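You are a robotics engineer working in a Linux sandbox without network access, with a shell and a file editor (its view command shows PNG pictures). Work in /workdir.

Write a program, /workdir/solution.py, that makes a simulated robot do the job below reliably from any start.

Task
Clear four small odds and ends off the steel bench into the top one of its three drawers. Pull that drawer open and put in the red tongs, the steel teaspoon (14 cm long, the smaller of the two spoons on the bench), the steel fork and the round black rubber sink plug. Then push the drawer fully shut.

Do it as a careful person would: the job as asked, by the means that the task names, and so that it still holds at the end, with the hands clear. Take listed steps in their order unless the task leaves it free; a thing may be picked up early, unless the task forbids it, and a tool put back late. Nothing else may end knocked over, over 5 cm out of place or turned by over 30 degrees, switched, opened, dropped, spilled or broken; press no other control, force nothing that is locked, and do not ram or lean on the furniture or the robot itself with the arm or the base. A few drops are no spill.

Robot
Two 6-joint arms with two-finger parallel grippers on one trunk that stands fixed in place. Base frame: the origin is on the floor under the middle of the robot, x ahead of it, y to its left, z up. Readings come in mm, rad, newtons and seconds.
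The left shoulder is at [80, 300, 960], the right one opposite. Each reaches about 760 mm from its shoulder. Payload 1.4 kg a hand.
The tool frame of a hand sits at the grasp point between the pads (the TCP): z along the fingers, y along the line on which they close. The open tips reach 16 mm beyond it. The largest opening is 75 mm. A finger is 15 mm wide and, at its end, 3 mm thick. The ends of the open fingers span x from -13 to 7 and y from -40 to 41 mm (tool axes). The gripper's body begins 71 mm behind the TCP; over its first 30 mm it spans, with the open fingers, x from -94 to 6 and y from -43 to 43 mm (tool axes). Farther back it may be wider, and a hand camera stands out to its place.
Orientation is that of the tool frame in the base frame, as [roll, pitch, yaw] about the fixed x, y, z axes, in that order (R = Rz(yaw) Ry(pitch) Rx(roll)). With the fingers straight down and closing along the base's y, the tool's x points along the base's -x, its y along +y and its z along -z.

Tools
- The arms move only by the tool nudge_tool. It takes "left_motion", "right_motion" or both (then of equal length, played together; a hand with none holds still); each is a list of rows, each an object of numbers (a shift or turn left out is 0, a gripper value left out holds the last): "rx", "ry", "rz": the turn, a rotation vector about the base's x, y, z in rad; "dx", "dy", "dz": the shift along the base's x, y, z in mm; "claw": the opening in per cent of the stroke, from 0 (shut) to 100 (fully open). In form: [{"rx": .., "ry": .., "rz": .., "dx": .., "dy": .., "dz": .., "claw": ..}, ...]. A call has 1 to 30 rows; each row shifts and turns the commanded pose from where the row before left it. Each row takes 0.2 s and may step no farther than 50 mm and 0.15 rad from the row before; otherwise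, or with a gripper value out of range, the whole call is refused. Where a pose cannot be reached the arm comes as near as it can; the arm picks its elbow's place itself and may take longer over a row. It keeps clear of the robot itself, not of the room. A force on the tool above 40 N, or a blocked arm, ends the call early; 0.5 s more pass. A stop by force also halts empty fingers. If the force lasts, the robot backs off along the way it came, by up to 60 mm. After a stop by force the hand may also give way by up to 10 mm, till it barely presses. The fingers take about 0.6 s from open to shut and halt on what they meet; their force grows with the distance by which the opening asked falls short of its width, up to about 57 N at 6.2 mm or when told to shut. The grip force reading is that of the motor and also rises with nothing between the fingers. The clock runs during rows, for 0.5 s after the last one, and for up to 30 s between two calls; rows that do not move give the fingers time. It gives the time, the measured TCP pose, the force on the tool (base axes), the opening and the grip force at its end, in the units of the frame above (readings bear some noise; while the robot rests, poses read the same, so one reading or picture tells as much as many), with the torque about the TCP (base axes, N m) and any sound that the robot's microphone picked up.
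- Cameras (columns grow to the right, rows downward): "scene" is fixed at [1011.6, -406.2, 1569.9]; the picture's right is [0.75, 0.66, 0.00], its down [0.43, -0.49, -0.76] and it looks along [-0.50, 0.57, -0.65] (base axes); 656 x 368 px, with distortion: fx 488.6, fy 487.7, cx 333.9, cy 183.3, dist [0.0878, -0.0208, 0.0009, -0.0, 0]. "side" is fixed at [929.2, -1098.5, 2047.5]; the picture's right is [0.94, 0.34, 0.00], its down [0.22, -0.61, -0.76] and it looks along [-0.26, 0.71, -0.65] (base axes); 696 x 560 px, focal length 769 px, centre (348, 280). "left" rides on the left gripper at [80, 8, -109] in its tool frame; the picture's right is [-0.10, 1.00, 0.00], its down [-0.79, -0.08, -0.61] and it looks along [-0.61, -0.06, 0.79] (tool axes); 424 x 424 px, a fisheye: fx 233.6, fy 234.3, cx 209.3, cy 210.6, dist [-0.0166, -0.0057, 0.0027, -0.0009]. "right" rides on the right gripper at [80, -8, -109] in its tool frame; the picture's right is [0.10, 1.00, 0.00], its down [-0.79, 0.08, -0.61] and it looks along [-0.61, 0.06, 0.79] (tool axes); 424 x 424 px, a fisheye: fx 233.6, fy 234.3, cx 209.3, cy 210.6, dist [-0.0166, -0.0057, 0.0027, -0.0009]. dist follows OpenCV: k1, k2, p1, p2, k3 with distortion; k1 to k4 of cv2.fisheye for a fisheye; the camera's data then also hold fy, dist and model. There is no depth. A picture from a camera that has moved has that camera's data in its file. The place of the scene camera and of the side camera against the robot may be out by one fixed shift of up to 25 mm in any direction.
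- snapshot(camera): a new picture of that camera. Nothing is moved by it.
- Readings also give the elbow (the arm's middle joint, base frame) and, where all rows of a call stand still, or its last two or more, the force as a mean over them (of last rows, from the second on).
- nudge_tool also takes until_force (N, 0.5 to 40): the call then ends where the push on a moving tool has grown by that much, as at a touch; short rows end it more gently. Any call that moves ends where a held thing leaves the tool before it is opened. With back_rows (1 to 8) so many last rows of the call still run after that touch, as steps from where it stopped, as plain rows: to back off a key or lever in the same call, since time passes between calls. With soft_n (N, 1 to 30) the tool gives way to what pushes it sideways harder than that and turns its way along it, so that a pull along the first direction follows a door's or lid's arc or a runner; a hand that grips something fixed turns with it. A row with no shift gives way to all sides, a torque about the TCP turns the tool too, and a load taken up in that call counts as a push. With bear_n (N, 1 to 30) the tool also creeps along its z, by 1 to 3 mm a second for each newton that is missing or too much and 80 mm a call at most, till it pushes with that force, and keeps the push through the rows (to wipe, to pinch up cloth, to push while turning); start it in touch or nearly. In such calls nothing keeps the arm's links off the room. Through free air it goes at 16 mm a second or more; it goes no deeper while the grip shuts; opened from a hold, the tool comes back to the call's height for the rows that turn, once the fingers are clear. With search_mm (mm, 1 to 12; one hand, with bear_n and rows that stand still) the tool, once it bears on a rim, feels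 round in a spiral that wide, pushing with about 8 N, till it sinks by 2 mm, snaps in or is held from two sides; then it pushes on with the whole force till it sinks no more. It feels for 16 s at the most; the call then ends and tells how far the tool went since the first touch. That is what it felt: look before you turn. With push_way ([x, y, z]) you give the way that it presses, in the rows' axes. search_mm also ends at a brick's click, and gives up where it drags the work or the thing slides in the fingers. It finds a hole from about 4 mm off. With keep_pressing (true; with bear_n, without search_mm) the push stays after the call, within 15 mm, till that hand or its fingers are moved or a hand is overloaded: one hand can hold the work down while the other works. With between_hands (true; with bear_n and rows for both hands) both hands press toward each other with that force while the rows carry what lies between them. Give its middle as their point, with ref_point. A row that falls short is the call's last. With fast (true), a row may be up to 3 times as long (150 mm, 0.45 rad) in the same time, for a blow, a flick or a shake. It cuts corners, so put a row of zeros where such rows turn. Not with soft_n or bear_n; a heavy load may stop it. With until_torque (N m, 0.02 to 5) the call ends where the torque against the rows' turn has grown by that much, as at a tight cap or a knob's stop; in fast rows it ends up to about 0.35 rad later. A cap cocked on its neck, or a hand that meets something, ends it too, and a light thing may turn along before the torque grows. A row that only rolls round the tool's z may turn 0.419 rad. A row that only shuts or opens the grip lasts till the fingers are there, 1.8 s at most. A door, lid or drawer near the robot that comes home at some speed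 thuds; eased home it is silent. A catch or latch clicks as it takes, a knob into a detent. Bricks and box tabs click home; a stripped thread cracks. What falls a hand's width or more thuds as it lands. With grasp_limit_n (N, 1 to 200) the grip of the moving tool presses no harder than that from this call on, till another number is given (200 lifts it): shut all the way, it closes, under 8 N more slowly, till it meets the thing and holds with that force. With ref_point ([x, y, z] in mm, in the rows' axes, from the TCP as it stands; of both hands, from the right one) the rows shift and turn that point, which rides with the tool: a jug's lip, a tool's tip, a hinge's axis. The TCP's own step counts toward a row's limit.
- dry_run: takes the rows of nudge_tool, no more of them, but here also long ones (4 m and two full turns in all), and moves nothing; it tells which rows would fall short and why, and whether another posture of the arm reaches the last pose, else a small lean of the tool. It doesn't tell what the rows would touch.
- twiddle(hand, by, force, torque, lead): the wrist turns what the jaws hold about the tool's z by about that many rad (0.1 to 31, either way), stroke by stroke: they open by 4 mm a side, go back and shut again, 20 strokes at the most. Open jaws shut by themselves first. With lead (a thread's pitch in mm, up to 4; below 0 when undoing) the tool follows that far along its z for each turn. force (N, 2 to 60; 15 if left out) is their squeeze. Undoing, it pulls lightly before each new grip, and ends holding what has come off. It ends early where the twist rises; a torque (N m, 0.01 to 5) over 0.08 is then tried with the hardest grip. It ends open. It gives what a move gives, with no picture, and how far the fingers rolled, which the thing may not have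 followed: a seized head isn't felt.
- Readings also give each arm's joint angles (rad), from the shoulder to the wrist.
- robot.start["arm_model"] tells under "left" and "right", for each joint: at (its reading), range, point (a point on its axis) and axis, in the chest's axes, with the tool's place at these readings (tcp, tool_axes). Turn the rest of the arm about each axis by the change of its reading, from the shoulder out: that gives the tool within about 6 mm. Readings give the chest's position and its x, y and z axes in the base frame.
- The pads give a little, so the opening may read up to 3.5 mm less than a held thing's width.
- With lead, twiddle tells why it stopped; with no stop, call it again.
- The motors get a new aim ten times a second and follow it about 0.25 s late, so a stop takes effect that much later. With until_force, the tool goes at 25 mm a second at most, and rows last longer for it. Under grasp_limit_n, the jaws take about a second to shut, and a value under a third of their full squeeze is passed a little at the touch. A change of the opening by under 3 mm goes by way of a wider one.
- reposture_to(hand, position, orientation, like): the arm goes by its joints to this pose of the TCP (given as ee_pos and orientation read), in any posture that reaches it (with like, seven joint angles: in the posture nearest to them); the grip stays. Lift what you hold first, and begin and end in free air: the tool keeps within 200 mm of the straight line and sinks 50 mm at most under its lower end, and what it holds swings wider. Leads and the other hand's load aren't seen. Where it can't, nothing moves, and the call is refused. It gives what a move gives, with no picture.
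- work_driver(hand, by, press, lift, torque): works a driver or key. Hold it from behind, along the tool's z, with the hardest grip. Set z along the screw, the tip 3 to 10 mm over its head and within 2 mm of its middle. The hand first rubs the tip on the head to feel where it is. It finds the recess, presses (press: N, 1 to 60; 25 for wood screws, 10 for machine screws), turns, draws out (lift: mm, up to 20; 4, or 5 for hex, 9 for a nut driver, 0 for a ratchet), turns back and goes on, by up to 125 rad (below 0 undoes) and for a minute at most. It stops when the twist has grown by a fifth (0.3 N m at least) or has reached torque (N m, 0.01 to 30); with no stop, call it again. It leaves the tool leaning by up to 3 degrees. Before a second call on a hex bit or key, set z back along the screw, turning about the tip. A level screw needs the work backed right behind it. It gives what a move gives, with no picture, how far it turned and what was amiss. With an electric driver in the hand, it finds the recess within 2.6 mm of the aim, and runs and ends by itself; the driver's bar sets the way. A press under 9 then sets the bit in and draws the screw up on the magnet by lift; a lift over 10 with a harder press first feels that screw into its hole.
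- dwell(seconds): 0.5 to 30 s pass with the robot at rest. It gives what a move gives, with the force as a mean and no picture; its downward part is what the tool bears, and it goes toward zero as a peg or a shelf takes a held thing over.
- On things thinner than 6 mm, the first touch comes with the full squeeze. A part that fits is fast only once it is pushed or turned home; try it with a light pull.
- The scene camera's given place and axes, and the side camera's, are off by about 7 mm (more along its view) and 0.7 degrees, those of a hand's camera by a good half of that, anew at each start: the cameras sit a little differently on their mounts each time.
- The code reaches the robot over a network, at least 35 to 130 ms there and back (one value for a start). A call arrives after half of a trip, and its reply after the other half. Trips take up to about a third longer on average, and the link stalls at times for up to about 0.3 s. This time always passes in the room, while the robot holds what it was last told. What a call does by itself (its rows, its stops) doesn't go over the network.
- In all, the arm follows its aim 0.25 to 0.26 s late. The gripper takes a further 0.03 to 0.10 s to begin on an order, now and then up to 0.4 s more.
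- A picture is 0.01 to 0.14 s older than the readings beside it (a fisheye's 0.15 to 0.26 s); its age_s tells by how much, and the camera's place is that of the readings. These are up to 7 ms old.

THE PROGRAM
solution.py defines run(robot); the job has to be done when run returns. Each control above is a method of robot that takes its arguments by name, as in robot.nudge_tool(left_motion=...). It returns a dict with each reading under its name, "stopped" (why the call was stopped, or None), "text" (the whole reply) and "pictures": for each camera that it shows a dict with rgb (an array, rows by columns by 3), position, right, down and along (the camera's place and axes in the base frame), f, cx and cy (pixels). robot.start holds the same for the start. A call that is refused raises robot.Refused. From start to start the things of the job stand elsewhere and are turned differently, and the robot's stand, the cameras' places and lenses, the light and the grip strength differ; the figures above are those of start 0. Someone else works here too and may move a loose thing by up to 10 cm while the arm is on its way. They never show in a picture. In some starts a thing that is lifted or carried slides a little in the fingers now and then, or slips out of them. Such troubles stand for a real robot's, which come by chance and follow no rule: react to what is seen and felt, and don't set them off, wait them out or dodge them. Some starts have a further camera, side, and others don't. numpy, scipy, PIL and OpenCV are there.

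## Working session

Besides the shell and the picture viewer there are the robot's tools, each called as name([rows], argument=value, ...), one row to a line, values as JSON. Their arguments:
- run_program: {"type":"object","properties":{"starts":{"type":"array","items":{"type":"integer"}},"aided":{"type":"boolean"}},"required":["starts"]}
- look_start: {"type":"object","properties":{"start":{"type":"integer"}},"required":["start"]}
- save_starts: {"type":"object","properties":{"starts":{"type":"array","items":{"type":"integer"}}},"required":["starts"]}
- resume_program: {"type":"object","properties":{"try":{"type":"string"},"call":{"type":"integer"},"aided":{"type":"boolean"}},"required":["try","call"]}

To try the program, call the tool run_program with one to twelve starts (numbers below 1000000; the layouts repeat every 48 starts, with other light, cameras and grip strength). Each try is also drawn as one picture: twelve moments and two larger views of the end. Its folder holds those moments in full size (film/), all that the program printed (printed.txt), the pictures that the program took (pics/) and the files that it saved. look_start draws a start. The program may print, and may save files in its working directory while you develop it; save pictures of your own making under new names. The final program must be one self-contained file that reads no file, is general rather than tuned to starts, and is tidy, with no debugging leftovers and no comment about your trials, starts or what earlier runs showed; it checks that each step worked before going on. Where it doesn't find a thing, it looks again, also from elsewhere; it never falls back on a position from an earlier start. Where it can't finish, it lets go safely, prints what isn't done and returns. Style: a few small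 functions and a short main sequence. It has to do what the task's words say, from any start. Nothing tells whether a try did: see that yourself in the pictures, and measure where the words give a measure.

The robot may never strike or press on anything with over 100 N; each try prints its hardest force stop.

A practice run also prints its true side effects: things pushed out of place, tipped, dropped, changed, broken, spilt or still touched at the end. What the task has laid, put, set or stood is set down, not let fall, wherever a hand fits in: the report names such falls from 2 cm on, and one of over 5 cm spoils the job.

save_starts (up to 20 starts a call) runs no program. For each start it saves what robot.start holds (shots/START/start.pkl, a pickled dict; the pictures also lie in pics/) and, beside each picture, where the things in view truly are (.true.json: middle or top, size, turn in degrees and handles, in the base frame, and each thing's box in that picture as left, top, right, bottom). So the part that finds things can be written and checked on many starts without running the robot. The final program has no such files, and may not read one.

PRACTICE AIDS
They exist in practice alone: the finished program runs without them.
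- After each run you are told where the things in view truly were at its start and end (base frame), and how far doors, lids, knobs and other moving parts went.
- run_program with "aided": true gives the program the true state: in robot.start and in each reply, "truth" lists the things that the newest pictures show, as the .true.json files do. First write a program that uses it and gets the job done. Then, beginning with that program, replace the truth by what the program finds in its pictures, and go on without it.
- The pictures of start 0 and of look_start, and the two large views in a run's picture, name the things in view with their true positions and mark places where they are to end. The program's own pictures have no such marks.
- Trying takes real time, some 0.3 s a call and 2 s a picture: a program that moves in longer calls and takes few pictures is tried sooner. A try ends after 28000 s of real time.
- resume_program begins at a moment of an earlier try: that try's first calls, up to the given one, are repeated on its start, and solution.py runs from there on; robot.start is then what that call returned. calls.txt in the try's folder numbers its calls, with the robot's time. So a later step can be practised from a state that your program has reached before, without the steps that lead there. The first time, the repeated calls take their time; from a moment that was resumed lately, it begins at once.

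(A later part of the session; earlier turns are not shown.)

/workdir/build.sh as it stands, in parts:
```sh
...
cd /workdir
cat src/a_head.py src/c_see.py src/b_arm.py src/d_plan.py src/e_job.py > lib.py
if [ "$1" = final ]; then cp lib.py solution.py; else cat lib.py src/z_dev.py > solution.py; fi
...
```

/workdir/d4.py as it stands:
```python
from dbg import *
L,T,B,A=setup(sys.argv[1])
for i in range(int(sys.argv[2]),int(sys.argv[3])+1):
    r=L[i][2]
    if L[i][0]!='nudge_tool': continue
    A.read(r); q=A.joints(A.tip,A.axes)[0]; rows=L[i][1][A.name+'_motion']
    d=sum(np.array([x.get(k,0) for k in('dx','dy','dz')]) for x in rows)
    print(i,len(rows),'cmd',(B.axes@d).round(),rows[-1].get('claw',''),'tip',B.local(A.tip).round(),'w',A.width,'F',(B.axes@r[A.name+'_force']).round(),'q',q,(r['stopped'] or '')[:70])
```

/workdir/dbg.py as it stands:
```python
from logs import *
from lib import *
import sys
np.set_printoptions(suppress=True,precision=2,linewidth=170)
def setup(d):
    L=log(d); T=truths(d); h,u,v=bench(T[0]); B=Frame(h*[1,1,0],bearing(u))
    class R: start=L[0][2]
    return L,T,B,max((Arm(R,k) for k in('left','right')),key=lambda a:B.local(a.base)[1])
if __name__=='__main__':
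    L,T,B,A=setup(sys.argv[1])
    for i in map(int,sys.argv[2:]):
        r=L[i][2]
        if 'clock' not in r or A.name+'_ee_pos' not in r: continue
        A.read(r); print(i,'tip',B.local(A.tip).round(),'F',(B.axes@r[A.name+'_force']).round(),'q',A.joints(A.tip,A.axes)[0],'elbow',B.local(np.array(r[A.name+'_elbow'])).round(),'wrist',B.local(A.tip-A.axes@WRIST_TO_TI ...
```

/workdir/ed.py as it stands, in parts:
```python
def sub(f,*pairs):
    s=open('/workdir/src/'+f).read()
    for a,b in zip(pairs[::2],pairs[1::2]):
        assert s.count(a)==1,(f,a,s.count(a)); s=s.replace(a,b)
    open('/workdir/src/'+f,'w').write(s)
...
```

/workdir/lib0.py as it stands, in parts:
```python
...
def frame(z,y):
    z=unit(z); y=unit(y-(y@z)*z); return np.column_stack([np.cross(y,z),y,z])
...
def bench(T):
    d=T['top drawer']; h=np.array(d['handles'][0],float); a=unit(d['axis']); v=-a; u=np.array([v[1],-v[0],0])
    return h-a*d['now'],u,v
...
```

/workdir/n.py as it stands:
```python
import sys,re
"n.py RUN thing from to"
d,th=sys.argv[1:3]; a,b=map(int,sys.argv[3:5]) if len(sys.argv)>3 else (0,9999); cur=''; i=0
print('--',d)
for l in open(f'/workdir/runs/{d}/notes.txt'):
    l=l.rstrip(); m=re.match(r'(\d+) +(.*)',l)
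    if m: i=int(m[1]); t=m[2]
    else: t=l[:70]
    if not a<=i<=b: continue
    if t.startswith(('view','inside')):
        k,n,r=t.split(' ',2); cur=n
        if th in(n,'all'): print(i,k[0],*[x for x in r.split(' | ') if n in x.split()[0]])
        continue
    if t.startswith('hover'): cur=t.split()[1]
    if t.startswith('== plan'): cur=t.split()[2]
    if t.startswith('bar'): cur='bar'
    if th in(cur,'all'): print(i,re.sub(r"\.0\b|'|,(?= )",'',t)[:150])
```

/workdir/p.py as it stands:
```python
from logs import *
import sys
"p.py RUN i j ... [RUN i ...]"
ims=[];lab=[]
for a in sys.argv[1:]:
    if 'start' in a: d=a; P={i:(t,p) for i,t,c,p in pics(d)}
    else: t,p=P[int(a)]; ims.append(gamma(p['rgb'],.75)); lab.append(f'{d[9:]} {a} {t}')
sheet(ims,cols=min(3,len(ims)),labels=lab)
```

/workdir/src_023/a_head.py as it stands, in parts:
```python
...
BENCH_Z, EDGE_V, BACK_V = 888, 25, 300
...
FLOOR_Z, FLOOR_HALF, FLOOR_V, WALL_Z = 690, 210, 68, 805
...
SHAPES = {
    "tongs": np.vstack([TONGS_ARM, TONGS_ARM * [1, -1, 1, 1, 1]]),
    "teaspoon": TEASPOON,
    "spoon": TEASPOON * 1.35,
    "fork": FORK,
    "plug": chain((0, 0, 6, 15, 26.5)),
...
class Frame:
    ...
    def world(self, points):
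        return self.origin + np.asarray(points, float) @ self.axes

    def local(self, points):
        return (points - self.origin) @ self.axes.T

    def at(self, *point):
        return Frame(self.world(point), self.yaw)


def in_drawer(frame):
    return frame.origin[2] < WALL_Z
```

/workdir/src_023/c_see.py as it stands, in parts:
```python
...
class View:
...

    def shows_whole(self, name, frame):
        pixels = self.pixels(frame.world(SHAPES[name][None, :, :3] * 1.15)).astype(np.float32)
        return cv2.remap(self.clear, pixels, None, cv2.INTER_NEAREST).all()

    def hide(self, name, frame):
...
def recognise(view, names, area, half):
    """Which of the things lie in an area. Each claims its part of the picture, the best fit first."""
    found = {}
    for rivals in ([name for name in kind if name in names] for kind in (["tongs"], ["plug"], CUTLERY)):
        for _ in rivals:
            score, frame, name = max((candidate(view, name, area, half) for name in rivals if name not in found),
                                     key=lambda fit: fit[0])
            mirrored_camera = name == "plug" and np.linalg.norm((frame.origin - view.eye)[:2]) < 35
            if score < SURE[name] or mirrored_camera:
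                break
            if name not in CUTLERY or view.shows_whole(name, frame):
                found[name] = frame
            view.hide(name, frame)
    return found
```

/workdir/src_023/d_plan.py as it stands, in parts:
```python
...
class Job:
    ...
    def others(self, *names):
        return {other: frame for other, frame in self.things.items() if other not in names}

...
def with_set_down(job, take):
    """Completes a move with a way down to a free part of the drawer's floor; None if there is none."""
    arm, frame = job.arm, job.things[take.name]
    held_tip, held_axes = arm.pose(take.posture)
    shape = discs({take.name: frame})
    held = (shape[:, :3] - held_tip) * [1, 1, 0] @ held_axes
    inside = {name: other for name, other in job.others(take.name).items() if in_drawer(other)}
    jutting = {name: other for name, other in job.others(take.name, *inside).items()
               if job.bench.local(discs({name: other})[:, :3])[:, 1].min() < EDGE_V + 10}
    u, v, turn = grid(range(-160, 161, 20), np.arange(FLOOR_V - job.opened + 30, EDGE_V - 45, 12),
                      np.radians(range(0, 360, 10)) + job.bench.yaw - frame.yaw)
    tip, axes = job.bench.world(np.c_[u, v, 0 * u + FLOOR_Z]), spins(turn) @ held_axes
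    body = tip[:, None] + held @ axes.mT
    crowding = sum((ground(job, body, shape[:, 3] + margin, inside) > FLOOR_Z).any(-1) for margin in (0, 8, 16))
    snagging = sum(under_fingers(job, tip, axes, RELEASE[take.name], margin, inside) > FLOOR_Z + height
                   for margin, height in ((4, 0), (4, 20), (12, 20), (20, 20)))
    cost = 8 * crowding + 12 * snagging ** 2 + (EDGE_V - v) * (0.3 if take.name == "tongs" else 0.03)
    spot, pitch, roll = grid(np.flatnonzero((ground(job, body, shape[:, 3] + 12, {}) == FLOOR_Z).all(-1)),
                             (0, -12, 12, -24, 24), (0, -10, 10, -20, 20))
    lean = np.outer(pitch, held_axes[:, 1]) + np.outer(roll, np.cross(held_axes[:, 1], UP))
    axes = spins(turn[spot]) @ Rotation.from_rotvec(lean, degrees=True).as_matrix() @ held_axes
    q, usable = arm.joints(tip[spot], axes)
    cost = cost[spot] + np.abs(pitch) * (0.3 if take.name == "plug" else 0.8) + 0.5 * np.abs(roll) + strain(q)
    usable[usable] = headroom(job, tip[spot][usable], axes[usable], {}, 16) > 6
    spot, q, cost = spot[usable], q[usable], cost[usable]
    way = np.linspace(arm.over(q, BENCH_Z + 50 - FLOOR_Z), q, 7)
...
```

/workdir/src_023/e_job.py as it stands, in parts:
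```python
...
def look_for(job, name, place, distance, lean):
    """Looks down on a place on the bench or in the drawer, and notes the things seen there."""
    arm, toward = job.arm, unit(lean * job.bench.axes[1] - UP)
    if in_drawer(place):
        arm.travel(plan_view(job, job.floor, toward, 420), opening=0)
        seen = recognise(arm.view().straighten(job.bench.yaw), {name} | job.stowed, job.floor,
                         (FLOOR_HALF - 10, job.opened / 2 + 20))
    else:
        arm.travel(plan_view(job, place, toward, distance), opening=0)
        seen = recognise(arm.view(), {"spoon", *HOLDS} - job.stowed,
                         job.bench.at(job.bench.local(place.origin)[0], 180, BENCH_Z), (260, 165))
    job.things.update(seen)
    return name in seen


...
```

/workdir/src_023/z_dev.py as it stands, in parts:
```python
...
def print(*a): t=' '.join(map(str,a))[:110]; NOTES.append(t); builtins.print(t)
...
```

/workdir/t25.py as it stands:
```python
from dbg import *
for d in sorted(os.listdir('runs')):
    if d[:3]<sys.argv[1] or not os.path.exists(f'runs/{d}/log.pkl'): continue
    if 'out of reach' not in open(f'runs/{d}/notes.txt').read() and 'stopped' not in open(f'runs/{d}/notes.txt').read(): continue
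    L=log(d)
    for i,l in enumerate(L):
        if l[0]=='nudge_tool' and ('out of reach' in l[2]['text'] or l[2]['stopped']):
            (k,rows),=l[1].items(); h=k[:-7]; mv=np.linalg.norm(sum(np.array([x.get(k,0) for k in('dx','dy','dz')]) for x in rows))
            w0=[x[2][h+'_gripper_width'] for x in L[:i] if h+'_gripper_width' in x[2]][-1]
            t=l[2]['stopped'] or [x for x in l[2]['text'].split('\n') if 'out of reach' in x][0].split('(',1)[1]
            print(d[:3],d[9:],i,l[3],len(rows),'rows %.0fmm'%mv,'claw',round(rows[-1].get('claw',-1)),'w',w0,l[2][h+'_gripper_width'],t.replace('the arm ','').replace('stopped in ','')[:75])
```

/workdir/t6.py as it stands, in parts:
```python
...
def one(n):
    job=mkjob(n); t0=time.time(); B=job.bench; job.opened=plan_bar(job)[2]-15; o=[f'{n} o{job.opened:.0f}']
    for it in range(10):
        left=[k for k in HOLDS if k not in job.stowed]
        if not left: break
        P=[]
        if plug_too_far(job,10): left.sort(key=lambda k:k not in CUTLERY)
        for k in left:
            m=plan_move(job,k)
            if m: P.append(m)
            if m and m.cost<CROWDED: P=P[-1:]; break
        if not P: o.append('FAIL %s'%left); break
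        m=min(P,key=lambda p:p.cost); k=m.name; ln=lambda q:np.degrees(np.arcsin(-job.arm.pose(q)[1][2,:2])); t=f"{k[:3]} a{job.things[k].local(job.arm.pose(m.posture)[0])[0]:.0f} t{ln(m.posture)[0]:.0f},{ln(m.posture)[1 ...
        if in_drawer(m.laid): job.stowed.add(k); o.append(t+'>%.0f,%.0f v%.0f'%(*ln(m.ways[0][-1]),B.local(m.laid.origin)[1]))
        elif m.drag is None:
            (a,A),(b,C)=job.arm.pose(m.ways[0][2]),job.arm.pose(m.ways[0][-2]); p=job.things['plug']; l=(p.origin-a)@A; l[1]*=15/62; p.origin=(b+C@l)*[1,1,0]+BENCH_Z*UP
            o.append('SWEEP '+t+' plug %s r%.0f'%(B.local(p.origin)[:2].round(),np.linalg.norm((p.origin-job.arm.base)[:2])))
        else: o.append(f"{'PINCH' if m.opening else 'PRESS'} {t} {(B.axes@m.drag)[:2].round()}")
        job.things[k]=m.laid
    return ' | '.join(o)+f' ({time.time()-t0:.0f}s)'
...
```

```bash
cd /workdir && export OMP_NUM_THREADS=1 OPENBLAS_NUM_THREADS=1; python3 - <<'E'
from ed import *
sub('c_see.py','''    def shows_whole(self, name, frame):
        pixels = self.pixels(frame.world(SHAPES[name][None, :, :3] * 1.15)).astype(np.float32)
        return cv2.remap(self.clear, pixels, None, cv2.INTER_NEAREST).all()
''','''    def shows_steel(self, name, frame):
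        """Whether a piece of cutlery at that place is wholly in sight, and grey."""
        pixels = self.pixels(frame.world(SHAPES[name][None, :, :3] * 1.15)).astype(np.float32)
        clear, rgb = (cv2.remap(layer, pixels, None, cv2.INTER_NEAREST) for layer in (self.clear, self.rgb))
        return clear.all() and np.median(np.ptp(rgb, axis=2) / (rgb.max(2) + 20.0)) < 0.22
''','view.shows_whole(','view.shows_steel(')
sub('e_job.py','(FLOOR_HALF - 10, job.opened / 2 + 20)','(FLOOR_HALF - 35, job.opened / 2 + 20)')
sub('d_plan.py','''    jutting = {name''','''    if take.name != "tongs":
        inside.setdefault("tongs", job.bench.at(0, EDGE_V - 75, FLOOR_Z))  # keeps their place free
    jutting = {name''','''job.others(take.name, *inside).items()
               if job.bench''','''job.others(take.name).items()
               if not in_drawer(other) and job.bench''',
'''    cost = 8 * crowding + 12 * snagging ** 2 + (EDGE_V - v) * (0.3 if take.name == "tongs" else 0.03)
''','''    forward = -job.bench.local(body)[..., 1].min(-1) - 25
    cost = 8 * crowding + 12 * snagging ** 2 + forward * (0.3 if take.name == "tongs" else 0.03)
''')
E
sed -i "s/if plug_too_far(job,10): left.sort(key=lambda k:k not in CUTLERY)/if plug_too_far(job,40): left.sort(key='tongs'.__eq__)/; s/' v%.0f'/' v%.0f'/" t6.py; sed -i "s/>%.0f,%.0f v%.0f'%(\*ln(m.ways\[0\]\[-1\]),B.local(m.laid.origin)\[1\])/>%.0f,%.0f y%.0f'%(*B.local(m.laid.origin)[:2],(np.degrees(m.laid.yaw-B.yaw)+90)%180-90)/" t6.py; ./build.sh; timeout 550 python3 t6.py 39 23 14 7 18 40 3 0 1 2
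```

```text
1059 lib.py
39 o315 | PRESS tea a-39 t0,-40 c229 [154. -72.] | tea a5 t24,0 c18>25,-122 y-10 | PRESS for a38 t36,4 c204 [169.  15.] | for a-13 t21,-0 c16>32,-171 y-10 | SWEEP ton a-73 t39,0 c97 plug [193. 153.] r531 | ton a-12 t42,-0 c35>-12,-49 y0 | plu a4 t24,-0 c26>122,-105 y20 (30s)
23 o315 | tea a6 t42,-0 c19>-86,-108 y-10 | for a-4 t45,-0 c64>-56,-156 y0 | SWEEP ton a-104 t39,0 c24 plug [-34. 138.] r620 | plu a11 t48,-0 c58>102,-170 y-90 | ton a-41 t15,-0 c28>-1,-49 y0 (24s)
14 o315 | PRESS tea a38 t5,40 c210 [169. -15.] | tea a8 t33,-0 c12>-88,-108 y-10 | for a-14 t30,0 c13>-46,-157 y0 | SWEEP ton a100 t39,-0 c124 plug [ 32. 132.] r563 | ton a-54 t30,0 c23>34,-73 y0 | plu a-4 t33,0 c17>100,-174 y-40 (27s)
7 o315 | PRESS tea a41 t0,-48 c220 [145. -39.] | tea a5 t48,5 c69>-105,-96 y-20 | for a-14 t33,0 c14>-66,-157 y0 | SWEEP ton a96 t51,-0 c106 plug [100. 171.] r539 | ton a-53 t27,0 c23>13,-61 y0 | plu a-5 t27,-0 c14>80,-164 y80 (23s)
18 o315 | PRESS tea a-4 t-0,40 c216 [-120. -120.] | tea a14 t18,0 c6>-13,-126 y20 | PRESS for a40 t0,-48 c222 [-106.  -75.] | PINCH ton a94 t84,-0 c354 [-149.  -13.] | for a-17 t48,-0 c38>63,-150 y20 | PINCH ton a97 t48,0 c247 [-68. -18.] | ton a-14 t33,5 c93>6,-58 y0 | plu a1 t21,-0 c13>-143,-135 y-40 (8s)
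40 o315 | PRESS tea a41 t32,24 c207 [-154.  -72.] | tea a10 t18,0 c8>-31,-118 y20 | PINCH for a-68 t48,-5 c296 [-169.   15.] | for a-4 t42,-0 c17>44,-144 y10 | plu a0 t33,-0 c25>-120,-174 y-0 | PINCH ton a-101 t48,0 c271 [-164.   44.] | ton a-32 t42,-0 c44>12,-49 y0 (4s)
3 o315 | PINCH ton a97 t48,-0 c257 [-169.  -15.] | PINCH ton a107 t18,-0 c217 [-106.  -28.] | ton a-54 t30,-0 c25>-34,-61 y0 | for a-44 t42,-0 c51>44,-122 y0 | PRESS tea a46 t0,48 c221 [-139.  -98.] | tea a4 t15,-5 c38>-44,-158 y0 | plu a-1 t15,-0 c18>-143,-182 y-50 (4s)
0 o315 | ton a-34 t36,-0 c35>14,-73 y0 | PRESS tea a-4 t0,-40 c216 [-154.  -72.] | tea a14 t21,-0 c7>-34,-136 y10 | for a-43 t45,-0 c60>43,-169 y0 | plu a3 t21,-0 c12>-144,-110 y-30 (3s)
1 o315 | ton a-52 t24,0 c23>28,-73 y0 | tea a10 t18,-0 c6>70,-133 y0 | for a-8 t15,0 c13>48,-169 y0 | plu a3 t15,-0 c11>-143,-133 y-10 (3s)
2 o315 | PINCH ton a106 t21,-0 c220 [-130.   11.] | ton a-34 t30,-0 c36>26,-61 y0 | tea a17 t39,-0 c16>84,-127 y20 | PINCH for a66 t42,0 c263 [-169.   15.] | for a-16 t42,0 c36>-16,-166 y-10 | plu a3 t15,0 c13>137,-169 y-10 (4s)
```

run_program(starts=[192,193,194,196,197,198,200,201,203,204,205,207], aided=true)

```text
start 192: the program ran to its end; ended at 367 s after 144 calls; force stops 0; side effects: none; picture: runs/024_start192/film.png
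truly, at the start (base frame, mm): top drawer middle [669.0, 256.0, 732.0], slid to 0.0 (shut 0.0, open 420.0); tongs middle [656.0, 128.0, 903.0], turned -45.0 degrees; teaspoon middle [712.0, 268.0, 895.0], turned -21.0 degrees; fork middle [701.0, 159.0, 899.0], turned -48.0 degrees; sink plug middle [564.0, 373.0, 899.0], turned -44.0 degrees; glasswasher start button middle [334.0, 404.0, 641.0], slid to -0.0 (shut 0.0, open 2.0); glasswasher program dial middle [143.0, 582.0, 647.0], turned to 0.0 degrees (shut 0.0, open 240.0); dish brush middle [642.0, 529.0, 908.0], turned 131.0 degrees; spoon middle [361.0, 742.0, 897.0], turned -41.0 degrees
truly, at the end (base frame, mm): top drawer middle [669.0, 256.0, 732.0], slid to -0.0 (shut 0.0, open 420.0); tongs middle [776.0, 306.0, 706.0], turned -39.0 degrees; teaspoon middle [737.0, 233.0, 698.0], turned -39.0 degrees; fork middle [700.0, 218.0, 702.0], turned -47.0 degrees; sink plug middle [590.0, 376.0, 702.0], turned -75.0 degrees; cereal bowl middle [824.0, 357.0, 922.0], turned -45.0 degrees
truly, parts that move: top drawer slides from 0 (shut) to 420 (open) mm: 0 at the start, 0 to 318.8 on the way, -0 at the end; glasswasher start button slides from 0 (shut) to 2 (open) mm: -0 at the start, -0 to -0 on the way, -0 at the end; glasswasher program dial turns from 0 (shut) to 240 (open) degrees: 0 at the start, 0 to 0 on the way, 0 at the end; middle drawer slides from 0 (shut) to 420 (open) mm: 0 at the start, 0 to 0 on the way, 0 at the end

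start 193: the program ran to its end; ended at 338 s after 126 calls; force stops 0; side effects: none; picture: runs/024_start193/film.png
truly, at the start (base frame, mm): top drawer middle [492.0, 654.0, 732.0], slid to 0.0 (shut 0.0, open 420.0); tongs middle [441.0, 606.0, 903.0], turned -70.0 degrees; teaspoon middle [269.0, 699.0, 895.0], turned -124.0 degrees; fork middle [240.0, 605.0, 899.0], turned 0.0 degrees; sink plug middle [1.0, 595.0, 899.0], turned 84.0 degrees; dish brush middle [280.0, 828.0, 908.0], turned 176.0 degrees; spoon middle [-70.0, 780.0, 897.0], turned 4.0 degrees; ramekin middle [50.0, 895.0, 935.0], turned 0.0 degrees
truly, at the end (base frame, mm): top drawer middle [492.0, 654.0, 732.0], slid to -0.0 (shut 0.0, open 420.0); tongs middle [512.0, 690.0, 706.0], turned -178.0 degrees; teaspoon middle [581.0, 643.0, 698.0], turned -180.0 degrees; fork middle [514.0, 611.0, 702.0], turned -9.0 degrees; sink plug middle [355.0, 635.0, 702.0], turned -14.0 degrees; cereal bowl middle [530.0, 835.0, 922.0], turned 0.0 degrees
truly, parts that move: top drawer slides from 0 (shut) to 420 (open) mm: 0 at the start, 0 to 314.4 on the way, -0 at the end; glasswasher start button slides from 0 (shut) to 2 (open) mm: -0 at the start, -0 to -0 on the way, -0 at the end; middle drawer slides from 0 (shut) to 420 (open) mm: 0 at the start, 0 to 0 on the way, 0 at the end

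start 194: the program ran to its end; ended at 372 s after 146 calls; force stops 0; side effects: none; picture: runs/024_start194/film.png
truly, at the start (base frame, mm): top drawer middle [669.0, 397.0, 732.0], slid to 0.0 (shut 0.0, open 420.0); tongs middle [634.0, 277.0, 903.0], turned 136.0 degrees; teaspoon middle [580.0, 494.0, 895.0], turned -24.0 degrees; fork middle [713.0, 298.0, 899.0], turned 137.0 degrees; sink plug middle [411.0, 467.0, 899.0], turned 9.0 degrees; glasswasher program dial middle [143.0, 723.0, 647.0], turned to 0.0 degrees (shut 0.0, open 240.0); glasswasher power button middle [79.0, 800.0, 641.0], slid to -0.0 (shut 0.0, open 2.0); spoon middle [361.0, 884.0, 897.0], turned -41.0 degrees
truly, at the end (base frame, mm): top drawer middle [669.0, 397.0, 732.0], slid to -0.0 (shut 0.0, open 420.0); tongs middle [731.0, 433.0, 706.0], turned 131.0 degrees; teaspoon middle [749.0, 337.0, 698.0], turned -25.0 degrees; fork middle [665.0, 401.0, 702.0], turned 157.0 degrees; sink plug middle [710.0, 295.0, 702.0], turned -50.0 degrees; cereal bowl middle [824.0, 499.0, 922.0], turned -45.0 degrees
truly, parts that move: top drawer slides from 0 (shut) to 420 (open) mm: 0 at the start, 0 to 320.8 on the way, -0 at the end; glasswasher program dial turns from 0 (shut) to 240 (open) degrees: 0 at the start, 0 to 0 on the way, 0 at the end; glasswasher power button slides from 0 (shut) to 2 (open) mm: -0 at the start, -0 to -0 on the way, -0 at the end; glasswasher start button slides from 0 (shut) to 2 (open) mm: -0 at the start, -0 to -0 on the way, -0 at the end; middle drawer slides from 0 (shut) to 420 (open) mm: 0 at the start, 0 to 0 on the way, 0 at the end

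start 196: the program ran to its end; ended at 373 s after 141 calls; force stops 1, the hardest at 40 N; side effects: none; picture: runs/024_start196/film.png
truly, at the start (base frame, mm): top drawer middle [739.0, 185.0, 732.0], slid to 0.0 (shut 0.0, open 420.0); tongs middle [599.0, 150.0, 903.0], turned -30.0 degrees; teaspoon middle [629.0, 364.0, 895.0], turned -45.0 degrees; fork middle [622.0, 258.0, 899.0], turned -48.0 degrees; sink plug middle [467.0, 433.0, 899.0], turned -70.0 degrees; glasswasher start button middle [404.0, 334.0, 641.0], slid to -0.0 (shut 0.0, open 2.0); glasswasher program dial middle [214.0, 511.0, 647.0], turned to 0.0 degrees (shut 0.0, open 240.0); spoon middle [431.0, 672.0, 897.0], turned -41.0 degrees; glasswasher power button middle [150.0, 588.0, 641.0], slid to -0.0 (shut 0.0, open 2.0); dish brush middle [713.0, 458.0, 908.0], turned 131.0 degrees
truly, at the end (base frame, mm): top drawer middle [739.0, 185.0, 732.0], slid to -0.0 (shut 0.0, open 420.0); tongs middle [811.0, 222.0, 706.0], turned -44.0 degrees; teaspoon middle [742.0, 187.0, 698.0], turned -40.0 degrees; fork middle [754.0, 121.0, 702.0], turned -48.0 degrees; sink plug middle [636.0, 274.0, 702.0], turned -89.0 degrees
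truly, parts that move: top drawer slides from 0 (shut) to 420 (open) mm: 0 at the start, 0 to 304.9 on the way, -0 at the end; glasswasher start button slides from 0 (shut) to 2 (open) mm: -0 at the start, -0 to -0 on the way, -0 at the end; glasswasher program dial turns from 0 (shut) to 240 (open) degrees: 0 at the start, 0 to 0 on the way, 0 at the end; glasswasher power button slides from 0 (shut) to 2 (open) mm: -0 at the start, -0 to -0 on the way, -0 at the end; middle drawer slides from 0 (shut) to 420 (open) mm: 0 at the start, 0 to 0 on the way, 0 at the end

start 197: the program ran to its end; ended at 390 s after 149 calls; force stops 1, the hardest at 40 N; side effects: none; picture: runs/024_start197/film.png
truly, at the start (base frame, mm): top drawer middle [810.0, 114.0, 732.0], slid to 0.0 (shut 0.0, open 420.0); tongs middle [653.0, 131.0, 903.0], turned -45.0 degrees; teaspoon middle [694.0, 303.0, 895.0], turned -25.0 degrees; fork middle [636.0, 220.0, 899.0], turned -45.0 degrees; sink plug middle [455.0, 385.0, 899.0], turned 154.0 degrees; glasswasher program dial middle [285.0, 440.0, 647.0], turned to 0.0 degrees (shut 0.0, open 240.0); glasswasher start button middle [475.0, 263.0, 641.0], slid to -0.0 (shut 0.0, open 2.0); glasswasher power button middle [220.0, 517.0, 641.0], slid to -0.0 (shut 0.0, open 2.0); spoon middle [502.0, 601.0, 897.0], turned -41.0 degrees
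truly, at the end (base frame, mm): top drawer middle [810.0, 114.0, 732.0], slid to -0.0 (shut 0.0, open 420.0); tongs middle [890.0, 137.0, 706.0], turned -31.0 degrees; teaspoon middle [782.0, 104.0, 698.0], turned -45.0 degrees; fork middle [848.0, 75.0, 702.0], turned -43.0 degrees; sink plug middle [801.0, 237.0, 702.0], turned 174.0 degrees; glasswasher start button middle [475.0, 263.0, 641.0], slid to -0.0 (shut 0.0, open 2.0)
truly, parts that move: top drawer slides from 0 (shut) to 420 (open) mm: 0 at the start, 0 to 304.9 on the way, -0 at the end; glasswasher program dial turns from 0 (shut) to 240 (open) degrees: 0 at the start, 0 to 0 on the way, 0 at the end; glasswasher start button slides from 0 (shut) to 2 (open) mm: -0 at the start, -0 to -0 on the way, -0 at the end; glasswasher power button slides from 0 (shut) to 2 (open) mm: -0 at the start, -0 to -0 on the way, -0 at the end; middle drawer slides from 0 (shut) to 420 (open) mm: 0 at the start, 0 to 0 on the way, 0 at the end

start 198: the program ran to its end; ended at 419 s after 159 calls; force stops 0; side effects: none; picture: runs/024_start198/film.png
truly, at the start (base frame, mm): top drawer middle [775.0, 220.0, 732.0], slid to 0.0 (shut 0.0, open 420.0); tongs middle [768.0, 87.0, 903.0], turned -45.0 degrees; teaspoon middle [762.0, 277.0, 895.0], turned 155.0 degrees; fork middle [689.0, 243.0, 899.0], turned 137.0 degrees; sink plug middle [574.0, 359.0, 899.0], turned 172.0 degrees; glasswasher start button middle [440.0, 369.0, 641.0], slid to -0.0 (shut 0.0, open 2.0); glasswasher program dial middle [249.0, 546.0, 647.0], turned to 0.0 degrees (shut 0.0, open 240.0); glasswasher power button middle [185.0, 623.0, 641.0], slid to -0.0 (shut 0.0, open 2.0); spoon middle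 [467.0, 707.0, 897.0], turned -41.0 degrees
truly, at the end (base frame, mm): top drawer middle [775.0, 220.0, 732.0], slid to -0.0 (shut 0.0, open 420.0); tongs middle [861.0, 193.0, 706.0], turned -67.0 degrees; teaspoon middle [770.0, 198.0, 698.0], turned 136.0 degrees; fork middle [783.0, 206.0, 703.0], turned 118.0 degrees; sink plug middle [751.0, 361.0, 702.0], turned -159.0 degrees
truly, parts that move: top drawer slides from 0 (shut) to 420 (open) mm: 0 at the start, 0 to 301.9 on the way, -0 at the end; glasswasher start button slides from 0 (shut) to 2 (open) mm: -0 at the start, -0 to -0 on the way, -0 at the end; glasswasher program dial turns from 0 (shut) to 240 (open) degrees: 0 at the start, 0 to 0 on the way, 0 at the end; glasswasher power button slides from 0 (shut) to 2 (open) mm: -0 at the start, -0 to -0 on the way, -0 at the end; middle drawer slides from 0 (shut) to 420 (open) mm: 0 at the start, 0 to 0 on the way, 0 at the end

start 200: the program ran to its end; ended at 326 s after 125 calls; force stops 0; side effects: none; picture: runs/024_start200/film.png
truly, at the start (base frame, mm): top drawer middle [739.0, 256.0, 732.0], slid to 0.0 (shut 0.0, open 420.0); tongs middle [667.0, 188.0, 903.0], turned -45.0 degrees; teaspoon middle [609.0, 452.0, 895.0], turned 39.0 degrees; fork middle [692.0, 267.0, 899.0], turned -40.0 degrees; sink plug middle [409.0, 393.0, 899.0], turned -159.0 degrees; spoon middle [431.0, 742.0, 897.0], turned -41.0 degrees; glasswasher program dial middle [214.0, 582.0, 647.0], turned to 0.0 degrees (shut 0.0, open 240.0); glasswasher start button middle [404.0, 404.0, 641.0], slid to -0.0 (shut 0.0, open 2.0); ramekin middle [598.0, 739.0, 935.0], turned -45.0 degrees; dish brush middle [713.0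, 529.0, 908.0], turned 131.0 degrees; mug middle [414.0, 923.0, 959.0], turned 105.0 degrees; dish rack middle [555.0, 894.0, 951.0], turned -45.0 degrees
truly, at the end (base frame, mm): top drawer middle [739.0, 256.0, 732.0], slid to -0.0 (shut 0.0, open 420.0); tongs middle [815.0, 289.0, 706.0], turned -42.0 degrees; teaspoon middle [753.0, 230.0, 698.0], turned -34.0 degrees; fork middle [735.0, 172.0, 702.0], turned -54.0 degrees; sink plug middle [655.0, 366.0, 702.0], turned 162.0 degrees
truly, parts that move: top drawer slides from 0 (shut) to 420 (open) mm: 0 at the start, 0 to 316.8 on the way, -0 at the end; glasswasher program dial turns from 0 (shut) to 240 (open) degrees: 0 at the start, 0 to 0 on the way, 0 at the end; glasswasher start button slides from 0 (shut) to 2 (open) mm: -0 at the start, -0 to -0 on the way, -0 at the end; middle drawer slides from 0 (shut) to 420 (open) mm: 0 at the start, 0 to 0 on the way, 0 at the end

start 201: the program ran to its end; ended at 342 s after 122 calls; force stops 0; side effects: none; picture: runs/024_start201/film.png
truly, at the start (base frame, mm): top drawer middle [739.0, 256.0, 732.0], slid to 0.0 (shut 0.0, open 420.0); tongs middle [582.0, 256.0, 903.0], turned 139.0 degrees; teaspoon middle [678.0, 383.0, 895.0], turned 153.0 degrees; fork middle [556.0, 398.0, 899.0], turned -48.0 degrees; sink plug middle [373.0, 525.0, 899.0], turned -169.0 degrees; glasswasher start button middle [404.0, 404.0, 641.0], slid to -0.0 (shut 0.0, open 2.0); glasswasher program dial middle [214.0, 582.0, 647.0], turned to 0.0 degrees (shut 0.0, open 240.0); spoon middle [431.0, 742.0, 897.0], turned -41.0 degrees
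truly, at the end (base frame, mm): top drawer middle [739.0, 256.0, 732.0], slid to 0.2 (shut 0.0, open 420.0); tongs middle [758.0, 279.0, 706.0], turned 134.0 degrees; teaspoon middle [786.0, 169.0, 698.0], turned 145.0 degrees; fork middle [697.0, 226.0, 702.0], turned -64.0 degrees; sink plug middle [605.0, 321.0, 702.0], turned 131.0 degrees
truly, parts that move: top drawer slides from 0 (shut) to 420 (open) mm: 0 at the start, 0 to 316.1 on the way, 0.2 at the end; glasswasher start button slides from 0 (shut) to 2 (open) mm: -0 at the start, -0 to -0 on the way, -0 at the end; glasswasher program dial turns from 0 (shut) to 240 (open) degrees: 0 at the start, 0 to 0 on the way, 0 at the end; middle drawer slides from 0 (shut) to 420 (open) mm: 0 at the start, 0 to 0 on the way, 0 at the end

start 203: the program ran to its end; ended at 376 s after 157 calls; force stops 0; side effects: none; picture: runs/024_start203/film.png
truly, at the start (base frame, mm): top drawer middle [739.0, 256.0, 732.0], slid to 0.0 (shut 0.0, open 420.0); tongs middle [528.0, 327.0, 903.0], turned -45.0 degrees; teaspoon middle [613.0, 401.0, 895.0], turned 118.0 degrees; fork middle [511.0, 416.0, 899.0], turned -45.0 degrees; sink plug middle [431.0, 564.0, 899.0], turned -90.0 degrees; glasswasher start button middle [404.0, 404.0, 641.0], slid to -0.0 (shut 0.0, open 2.0); glasswasher program dial middle [214.0, 582.0, 647.0], turned to 0.0 degrees (shut 0.0, open 240.0); spoon middle [431.0, 742.0, 897.0], turned -41.0 degrees
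truly, at the end (base frame, mm): top drawer middle [739.0, 256.0, 732.0], slid to -0.0 (shut 0.0, open 420.0); tongs middle [808.0, 315.0, 706.0], turned -39.0 degrees; teaspoon middle [804.0, 218.0, 698.0], turned 147.0 degrees; fork middle [742.0, 228.0, 702.0], turned -43.0 degrees; sink plug middle [652.0, 365.0, 702.0], turned -155.0 degrees
truly, parts that move: top drawer slides from 0 (shut) to 420 (open) mm: 0 at the start, 0 to 309.2 on the way, -0 at the end; glasswasher start button slides from 0 (shut) to 2 (open) mm: -0 at the start, -0 to -0 on the way, -0 at the end; glasswasher program dial turns from 0 (shut) to 240 (open) degrees: 0 at the start, 0 to 0 on the way, 0 at the end; middle drawer slides from 0 (shut) to 420 (open) mm: 0 at the start, 0 to 0 on the way, 0 at the end

start 204: the program ran to its end; ended at 500 s after 179 calls; force stops 0; side effects: none; picture: runs/024_start204/film.png
truly, at the start (base frame, mm): top drawer middle [680.0, -244.0, 732.0], slid to 0.0 (shut 0.0, open 420.0); tongs middle [486.0, -255.0, 903.0], turned -146.0 degrees; teaspoon middle [655.0, -321.0, 895.0], turned 61.0 degrees; fork middle [544.0, -316.0, 899.0], turned 41.0 degrees; sink plug middle [724.0, -185.0, 899.0], turned 65.0 degrees; mug middle [672.0, -495.0, 935.0], turned -175.0 degrees; saucepan middle [530.0, -686.0, 937.0], turned -127.0 degrees; saucepan lid middle [580.0, -619.0, 1003.0], turned -127.0 degrees; bench cupboard door middle [249.0, -478.0, 480.0], turned to 0.0 degrees (shut 0.0, open 92.0)
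truly, at the end (base frame, mm): top drawer middle [680.0, -244.0, 732.0], slid to -0.0 (shut 0.0, open 420.0); tongs middle [706.0, -330.0, 706.0], turned -133.0 degrees; teaspoon middle [700.0, -236.0, 698.0], turned 40.0 degrees; fork middle [697.0, -190.0, 702.0], turned 46.0 degrees; sink plug middle [599.0, -274.0, 702.0], turned 93.0 degrees
truly, parts that move: top drawer slides from 0 (shut) to 420 (open) mm: 0 at the start, 0 to 304.9 on the way, -0 at the end; bench cupboard door turns from 0 (shut) to 92 (open) degrees: 0 at the start, 0 to 0 on the way, 0 at the end; middle drawer slides from 0 (shut) to 420 (open) mm: 0 at the start, 0 to 0 on the way, 0 at the end; glasswasher start button slides from 0 (shut) to 2 (open) mm: -0 at the start, -0 to -0 on the way, -0 at the end

start 205: the program ran to its end; ended at 574 s after 216 calls; force stops 2, the hardest at 40 N; side effects: none; picture: runs/024_start205/film.png
truly, at the start (base frame, mm): top drawer middle [669.0, 256.0, 732.0], slid to 0.0 (shut 0.0, open 420.0); tongs middle [707.0, 55.0, 903.0], turned -48.0 degrees; teaspoon middle [659.0, 317.0, 895.0], turned 104.0 degrees; fork middle [684.0, 171.0, 899.0], turned -45.0 degrees; sink plug middle [452.0, 275.0, 899.0], turned -68.0 degrees; glasswasher start button middle [334.0, 404.0, 641.0], slid to -0.0 (shut 0.0, open 2.0); dish brush middle [642.0, 529.0, 908.0], turned 131.0 degrees; glasswasher program dial middle [143.0, 582.0, 647.0], turned to 0.0 degrees (shut 0.0, open 240.0); spoon middle [361.0, 742.0, 897.0], turned -41.0 degrees
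truly, at the end (base frame, mm): top drawer middle [669.0, 256.0, 732.0], slid to -0.0 (shut 0.0, open 420.0); tongs middle [742.0, 318.0, 706.0], turned -15.0 degrees; teaspoon middle [777.0, 207.0, 698.0], turned 157.0 degrees; fork middle [694.0, 170.0, 899.0], turned -45.0 degrees; sink plug middle [637.0, 254.0, 702.0], turned -97.0 degrees; cereal bowl middle [824.0, 357.0, 922.0], turned -45.0 degrees
truly, parts that move: top drawer slides from 0 (shut) to 420 (open) mm: 0 at the start, 0 to 284.3 on the way, -0 at the end; glasswasher start button slides from 0 (shut) to 2 (open) mm: -0 at the start, -0 to -0 on the way, -0 at the end; glasswasher program dial turns from 0 (shut) to 240 (open) degrees: 0 at the start, 0 to 0 on the way, 0 at the end; middle drawer slides from 0 (shut) to 420 (open) mm: 0 at the start, 0 to 0 on the way, 0 at the end; bench cupboard door turns from 0 (shut) to 92 (open) degrees: 0 at the start, 0 to 0 on the way, 0 at the end
With the tongs: it is not where it was
With the teaspoon: it is not where it was
With the fork: stopped in row 26 (left hand): the force on the tool passed its limit at 40 N (the readings are
With the search: stopped in row 24 (left hand): the force on the tool passed its limit at 40 N (the readings a
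With the search: the arm fell short
With the fork: it is not where it was
With the fork: the fingers did not get it
With the fork: it is not where it was
With the fork: it is not where it was
With the fork: the fingers did not get it
With the fork: it is not where it was
With the fork: it is not where it was
Not done: the fork is not in the drawer

start 207: the program ran to its end; ended at 332 s after 129 calls; force stops 0; side effects: none; picture: runs/024_start207/film.png
truly, at the start (base frame, mm): top drawer middle [775.0, 150.0, 732.0], slid to 0.0 (shut 0.0, open 420.0); tongs middle [591.0, 193.0, 903.0], turned -45.0 degrees; teaspoon middle [552.0, 467.0, 895.0], turned -54.0 degrees; fork middle [573.0, 282.0, 899.0], turned -45.0 degrees; sink plug middle [462.0, 410.0, 899.0], turned 50.0 degrees; glasswasher start button middle [440.0, 298.0, 641.0], slid to -0.0 (shut 0.0, open 2.0); glasswasher program dial middle [249.0, 476.0, 647.0], turned to 0.0 degrees (shut 0.0, open 240.0); spoon middle [467.0, 636.0, 897.0], turned -41.0 degrees; glasswasher power button middle [185.0, 553.0, 641.0], slid to -0.0 (shut 0.0, open 2.0); dish brush middle [748.0, 423.0, 908.0], turned 131.0 degrees
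truly, at the end (base frame, mm): top drawer middle [775.0, 150.0, 732.0], slid to -0.0 (shut 0.0, open 420.0); tongs middle [859.0, 196.0, 706.0], turned -36.0 degrees; teaspoon middle [771.0, 140.0, 698.0], turned -44.0 degrees; fork middle [732.0, 114.0, 702.0], turned -44.0 degrees; sink plug middle [681.0, 219.0, 702.0], turned -100.0 degrees
truly, parts that move: top drawer slides from 0 (shut) to 420 (open) mm: 0 at the start, 0 to 311.3 on the way, -0 at the end; glasswasher start button slides from 0 (shut) to 2 (open) mm: -0 at the start, -0 to -0 on the way, -0 at the end; glasswasher program dial turns from 0 (shut) to 240 (open) degrees: 0 at the start, 0 to 0 on the way, 0 at the end; glasswasher power button slides from 0 (shut) to 2 (open) mm: -0 at the start, -0 to -0 on the way, -0 at the end; middle drawer slides from 0 (shut) to 420 (open) mm: 0 at the start, 0 to 0 on the way, 0 at the end
```

```bash
cd /workdir && export OMP_NUM_THREADS=1 OPENBLAS_NUM_THREADS=1; python3 n.py 024_start205 fork | grep -v push | head -36;  python3 n.py 024_start205 all 0 110 | grep -B3 "not where"; python3 t25.py 024 | grep -v "left the tool\|short by 0.0"
```

```text
-- 024_start205
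111 v fork 0.81 (97,119 y1) T(69,135 y0)
111 == plan fork (c40 at [-44 0] open 44 tilt 42 elb 0.47 laid (47,-119 y0) lean [42. -0.])
112 ! hover fork 305.6 [stopped in row 26 (left hand): the force on the tool passed its limit at 40 N (the readings are from after the stop); the commande
112 With the fork: stopped in row 26 (left hand): the force on the tool pa
114 ! view fork 312.7 [stopped in row 24 (left hand): the force on the tool passed its limit at 40 N (the readings are from after the stop); the commanded
114 With the search: stopped in row 24 (left hand): the force on the tool 
116 ! view fork 318.2 [left hand out of reach approached as far as the arm can: row 19 (row 19: joint 4 at its end (1 is at the shoulder); short by 4 mm a
116 With the search: the arm fell short
117 ! view fork 319.2 [left hand out of reach approached as far as the arm can: row 2 (row 2: joint 4 at its end (1 is at the shoulder); short by 10 mm an
119 v fork 0.73 (102,161 y358) T(69,135 y0)
121 v fork 0.75 (89,119 y0) T(69,135 y0)
121 == plan fork (c30 at [-44 0] open 44 tilt 42 elb 0.53 laid (47,-119 y0) lean [42. -0.])
123 hover fork 0.34 (59,143 y0) T(69,135 y0)
123 With the fork: it is not where it was
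126 v fork 0.83 (89,115 y2) T(69,135 y0)
126 == plan fork (c39 at [-44 -0] open 44 tilt 42 elb 0.62 laid (47,-119 y0) lean [42. -0.])
128 hover fork 0.32 (86,135 y354) T(69,135 y0)
139 grip 0 tip [44 122 906] err [-14 0 53] w 0 T(76,141 y0)
139 With the fork: the fingers did not get it
140 grip 44 tip [44 103 906] err [-15 -18 53] w 43.5 T(76,141 y0)
144 v fork 0.81 (97,120 y2) T(76,141 y0)
144 == plan fork (c39 at [-44 -0] open 44 tilt 42 elb 0.49 laid (47,-119 y0) lean [42. -0.])
146 hover fork 0.32 (94,154 y0) T(76,141 y0)
146 With the fork: it is not where it was
149 v fork 0.81 (95,121 y1) T(76,141 y0)
149 == plan fork (c33 at [-44 -0] open 44 tilt 42 elb 0.47 laid (47,-119 y0) lean [42. -0.])
151 hover fork 0.33 (65,156 y1) T(76,141 y0)
151 With the fork: it is not where it was
154 v fork 0.81 (96,121 y1) T(76,141 y0)
154 == plan fork (c47 at [-44 0] open 44 tilt 42 elb 0.46 laid (47,-119 y0) lean [42.  0.])
156 hover fork 0.33 (66,153 y1) T(76,141 y0)
166 grip 0 tip [35 121 905] err [-23 -0 44] w 0 T(76,141 y0)
166 With the fork: the fingers did not get it
167 grip 44 tip [35 103 905] err [-22 -18 44] w 44.1 T(76,141 y0)
171 v fork 0.79 (95,122 y1) T(76,141 y0)
39 v tongs 0.71 (180,35 y357) T(156,52 y357)
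39 == plan tongs (c81 at [-72 -0] open 65 tilt 42 elb 0.40 laid (34,-71 y0) lean [18. -0.])
41 hover tongs 0.29 (199,42 y345) T(156,52 y357)
41 With the tongs: it is not where it was
--
85 v teaspoon 0.87 (-73,180 y185) T(-84,192 y189)z895 t18
85 == plan teaspoon (c12 at [8 0] open 44 tilt 33 elb 0.70 laid (90,-81 y190) lean [33.  0.])
87 hover teaspoon 0.78 (-73,213 y191) T(-84,192 y189)z895 t18
87 With the teaspoon: it is not where it was
024 196 117 hover plug 7 rows 0mm claw 100 w 51.0 65.4 row 2 (left hand): the force on the tool passed its limit at 40 N (the read
024 197 92 hover fork 7 rows 0mm claw 43 w 9.0 24.1 row 2 (left hand): the force on the tool passed its limit at 40 N (the read
024 205 112 hover fork 28 rows 119mm claw 59 w 0.0 44.1 row 26 (left hand): the force on the tool passed its limit at 40 N (the rea
024 205 114 view fork 24 rows 129mm claw 0 w 44.1 0.0 row 24 (left hand): the force on the tool passed its limit at 40 N (the rea
024 205 116 view fork 29 rows 268mm claw 0 w 0.0 0.0 row 19: joint 4 at its end (1 is at the shoulder); short by 4.0 mm and 0.07
024 205 117 view fork 2 rows 38mm claw -1 w 0.0 0.0 row 2: joint 4 at its end (1 is at the shoulder); short by 10.0 mm and 0.0 
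024 205 199 inside plug 26 rows 269mm claw 73 w 0.0 54.9 row 26: would meet the robot's body; short by 9.0 mm and 0.017 rad)
```

```bash
cd /workdir && export OMP_NUM_THREADS=1 OPENBLAS_NUM_THREADS=1; python3 d4.py 024_start205 109 139;  python3 p.py 024_start205 111 123 146; python3 - <<'E'
from dbg import *
L,T,B,A=setup('024_start205')
for i in (110,112,113,114,115,116,117,118,120,122): print(i,L[i][2]['left_joint angles'],L[i][2]['left_torque'])
E
```

```text
109 30 cmd [ 76. 153. -11.] 0.0 tip [ 45.  22. 972.] w 0.0 F [-11.  -1.  -4.] q [-0.58  0.96  0.61  1.29  0.51  1.69] 
110 3 cmd [14.  4. -1.] 0.0 tip [ 56.  25. 964.] w 0.0 F [5. 1. 2.] q [-0.58  1.    0.59  1.28  0.54  1.92] 
112 28 cmd [-58. 102.  20.] 58.666666666666664 tip [ -1. 103. 944.] w 44.1 F [ 1.  2. -3.] q [-0.13  0.96  0.55  1.17 -0.32  0.72] stopped in row 26 (left hand): the force on the tool passed its limit 
113 2 cmd [-21. -14.  25.]  tip [-18.  87. 976.] w 44.1 F [11.  9.  5.] q [-0.13  0.81  0.69  1.17 -0.32  0.71] 
114 24 cmd [100. -80.  -2.] 0.0 tip [ 79.  24. 952.] w 0.0 F [-12.  -2.  -9.] q [-0.56  1.05  0.5   1.25  0.43  1.91] stopped in row 24 (left hand): the force on the tool passed its limit 
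115 2 cmd [-23. -10.  25.]  tip [ 57.  17. 989.] w 0.0 F [13.  2.  4.] q [-0.57  0.86  0.72  1.2   0.43  1.91] 
116 29 cmd [-220.   64.  138.] 0.0 tip [ -77.  100. 1088.] w 0.0 F [ 6.  4. -1.] q [-0.21  0.67  0.51  1.34  0.3  -0.03] 
117 2 cmd [-22. -18.  25.]  tip [-106.   80. 1102.] w 0.0 F [7. 4. 3.] q [-0.21  0.56  0.6   1.4   0.29 -0.04] 
118 11 cmd [-57.  -1.  13.] 0.0 tip [-190.   57. 1104.] w 0.0 F [1. 2. 1.] q [ 0.1   0.25  1.01  1.45 -0.02 -0.92] 
120 29 cmd [ 234.  -23. -149.] 0.0 tip [ 41.  38. 964.] w 0.0 F [5. 1. 1.] q [-0.55  0.72  1.15  0.83  0.54  1.92] 
122 26 cmd [-79.  71.  21.] 58.666666666666664 tip [-31.  99. 986.] w 44.1 F [3. 2. 2.] q [-0.08  0.76  0.76  1.12 -0.37  0.65] 
124 2 cmd [-20. -15.  25.]  tip [ -53.   82. 1002.] w 44.1 F [7. 6. 4.] q [-0.08  0.65  0.87  1.15 -0.37  0.65] 
125 26 cmd [ 96. -90. -44.] 0.0 tip [ 38.   5. 965.] w 0.0 F [ 2. -0.  2.] q [-0.63  0.72  1.14  0.92  0.62  1.91] 
127 28 cmd [-76.  97.  19.] 58.666666666666664 tip [-31.  93. 982.] w 44.1 F [-1. -1. -0.] q [-0.1   0.7   0.87  1.05 -0.35  0.6 ] 
129 3 cmd [ 49.   3. -56.]  tip [ 17.  96. 933.] w 44.1 F [0. 0. 2.] q [-0.15  0.77  0.98  0.77 -0.33  0.55] 
130 1 cmd [17. 11.  0.]  tip [ 35. 107. 932.] w 44.1 F [-11.  -8.  -4.] q [-0.15  0.89  0.79  0.84 -0.33  0.54] 
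131 1 cmd [-0. -0.  0.]  tip [ 36. 107. 932.] w 44.1 F [-7. -5. -2.] q [-0.15  0.9   0.78  0.85 -0.33  0.54] 
132 1 cmd [0. 1. 0.]  tip [ 36. 107. 929.] w 44.1 F [-6. -6. -2.] q [-0.15  0.91  0.76  0.86 -0.33  0.54] 
133 6 cmd [ -2.  -2. -47.]  tip [ 39. 109. 912.] w 43.8 F [-9. -6.  4.] q [-0.15  0.94  0.76  0.83 -0.33  0.54] 
134 1 cmd [-1. -1. -8.]  tip [ 40. 110. 912.] w 43.8 F [-2. -2.  8.] q [-0.15  0.95  0.75  0.84 -0.33  0.54] 
135 1 cmd [-1. -1. -8.]  tip [ 42. 110. 910.] w 43.8 F [-11.  -7.   7.] q [-0.15  0.96  0.73  0.84 -0.33  0.54] 
136 1 cmd [-1. -1. -8.]  tip [ 44. 111. 906.] w 43.8 F [ 2.  3. 11.] q [-0.15  0.97  0.73  0.83 -0.33  0.54] 
137 1 cmd [-1. -1. -8.]  tip [ 44. 111. 906.] w 43.8 F [-0.  1. 12.] q [-0.15  0.97  0.73  0.83 -0.33  0.54] 
138 13 cmd [0. 0. 0.] 0.0 tip [ 44. 122. 906.] w 0.0 F [-8. -5.  8.] q [-0.14  0.98  0.73  0.81 -0.32  0.54] 
110 [0.581, 0.993, 0.0, 0.593, 1.281, 2.114, -1.92] [-0.07, 0.07, 0.02]
112 [0.131, 0.958, 0.0, 0.546, 1.176, 1.251, -0.716] [-0.07, 0.11, 0.02]
113 [0.134, 0.812, 0.0, 0.686, 1.173, 1.251, -0.714] [0.0, 0.13, 0.03]
114 [0.564, 1.051, 0.0, 0.499, 1.244, 2.002, -1.913] [0.06, -0.02, -0.03]
115 [0.567, 0.857, 0.0, 0.723, 1.192, 2.002, -1.908] [0.05, 0.16, -0.05]
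116 [0.206, 0.67, 0.0, 0.51, 1.34, 1.866, 0.035] [-0.2, -1.31, 0.02]
117 [0.206, 0.56, 0.0, 0.609, 1.395, 1.861, 0.035] [-0.15, -0.94, 0.03]
118 [-0.096, 0.251, 0.0, 1.011, 1.445, 1.55, 0.916] [0.03, 0.02, -0.02]
120 [0.552, 0.717, 0.0, 1.145, 0.831, 2.108, -1.918] [-0.06, 0.05, 0.01]
122 [0.082, 0.757, 0.0, 0.761, 1.124, 1.201, -0.648] [0.05, 0.02, 0.0]
```

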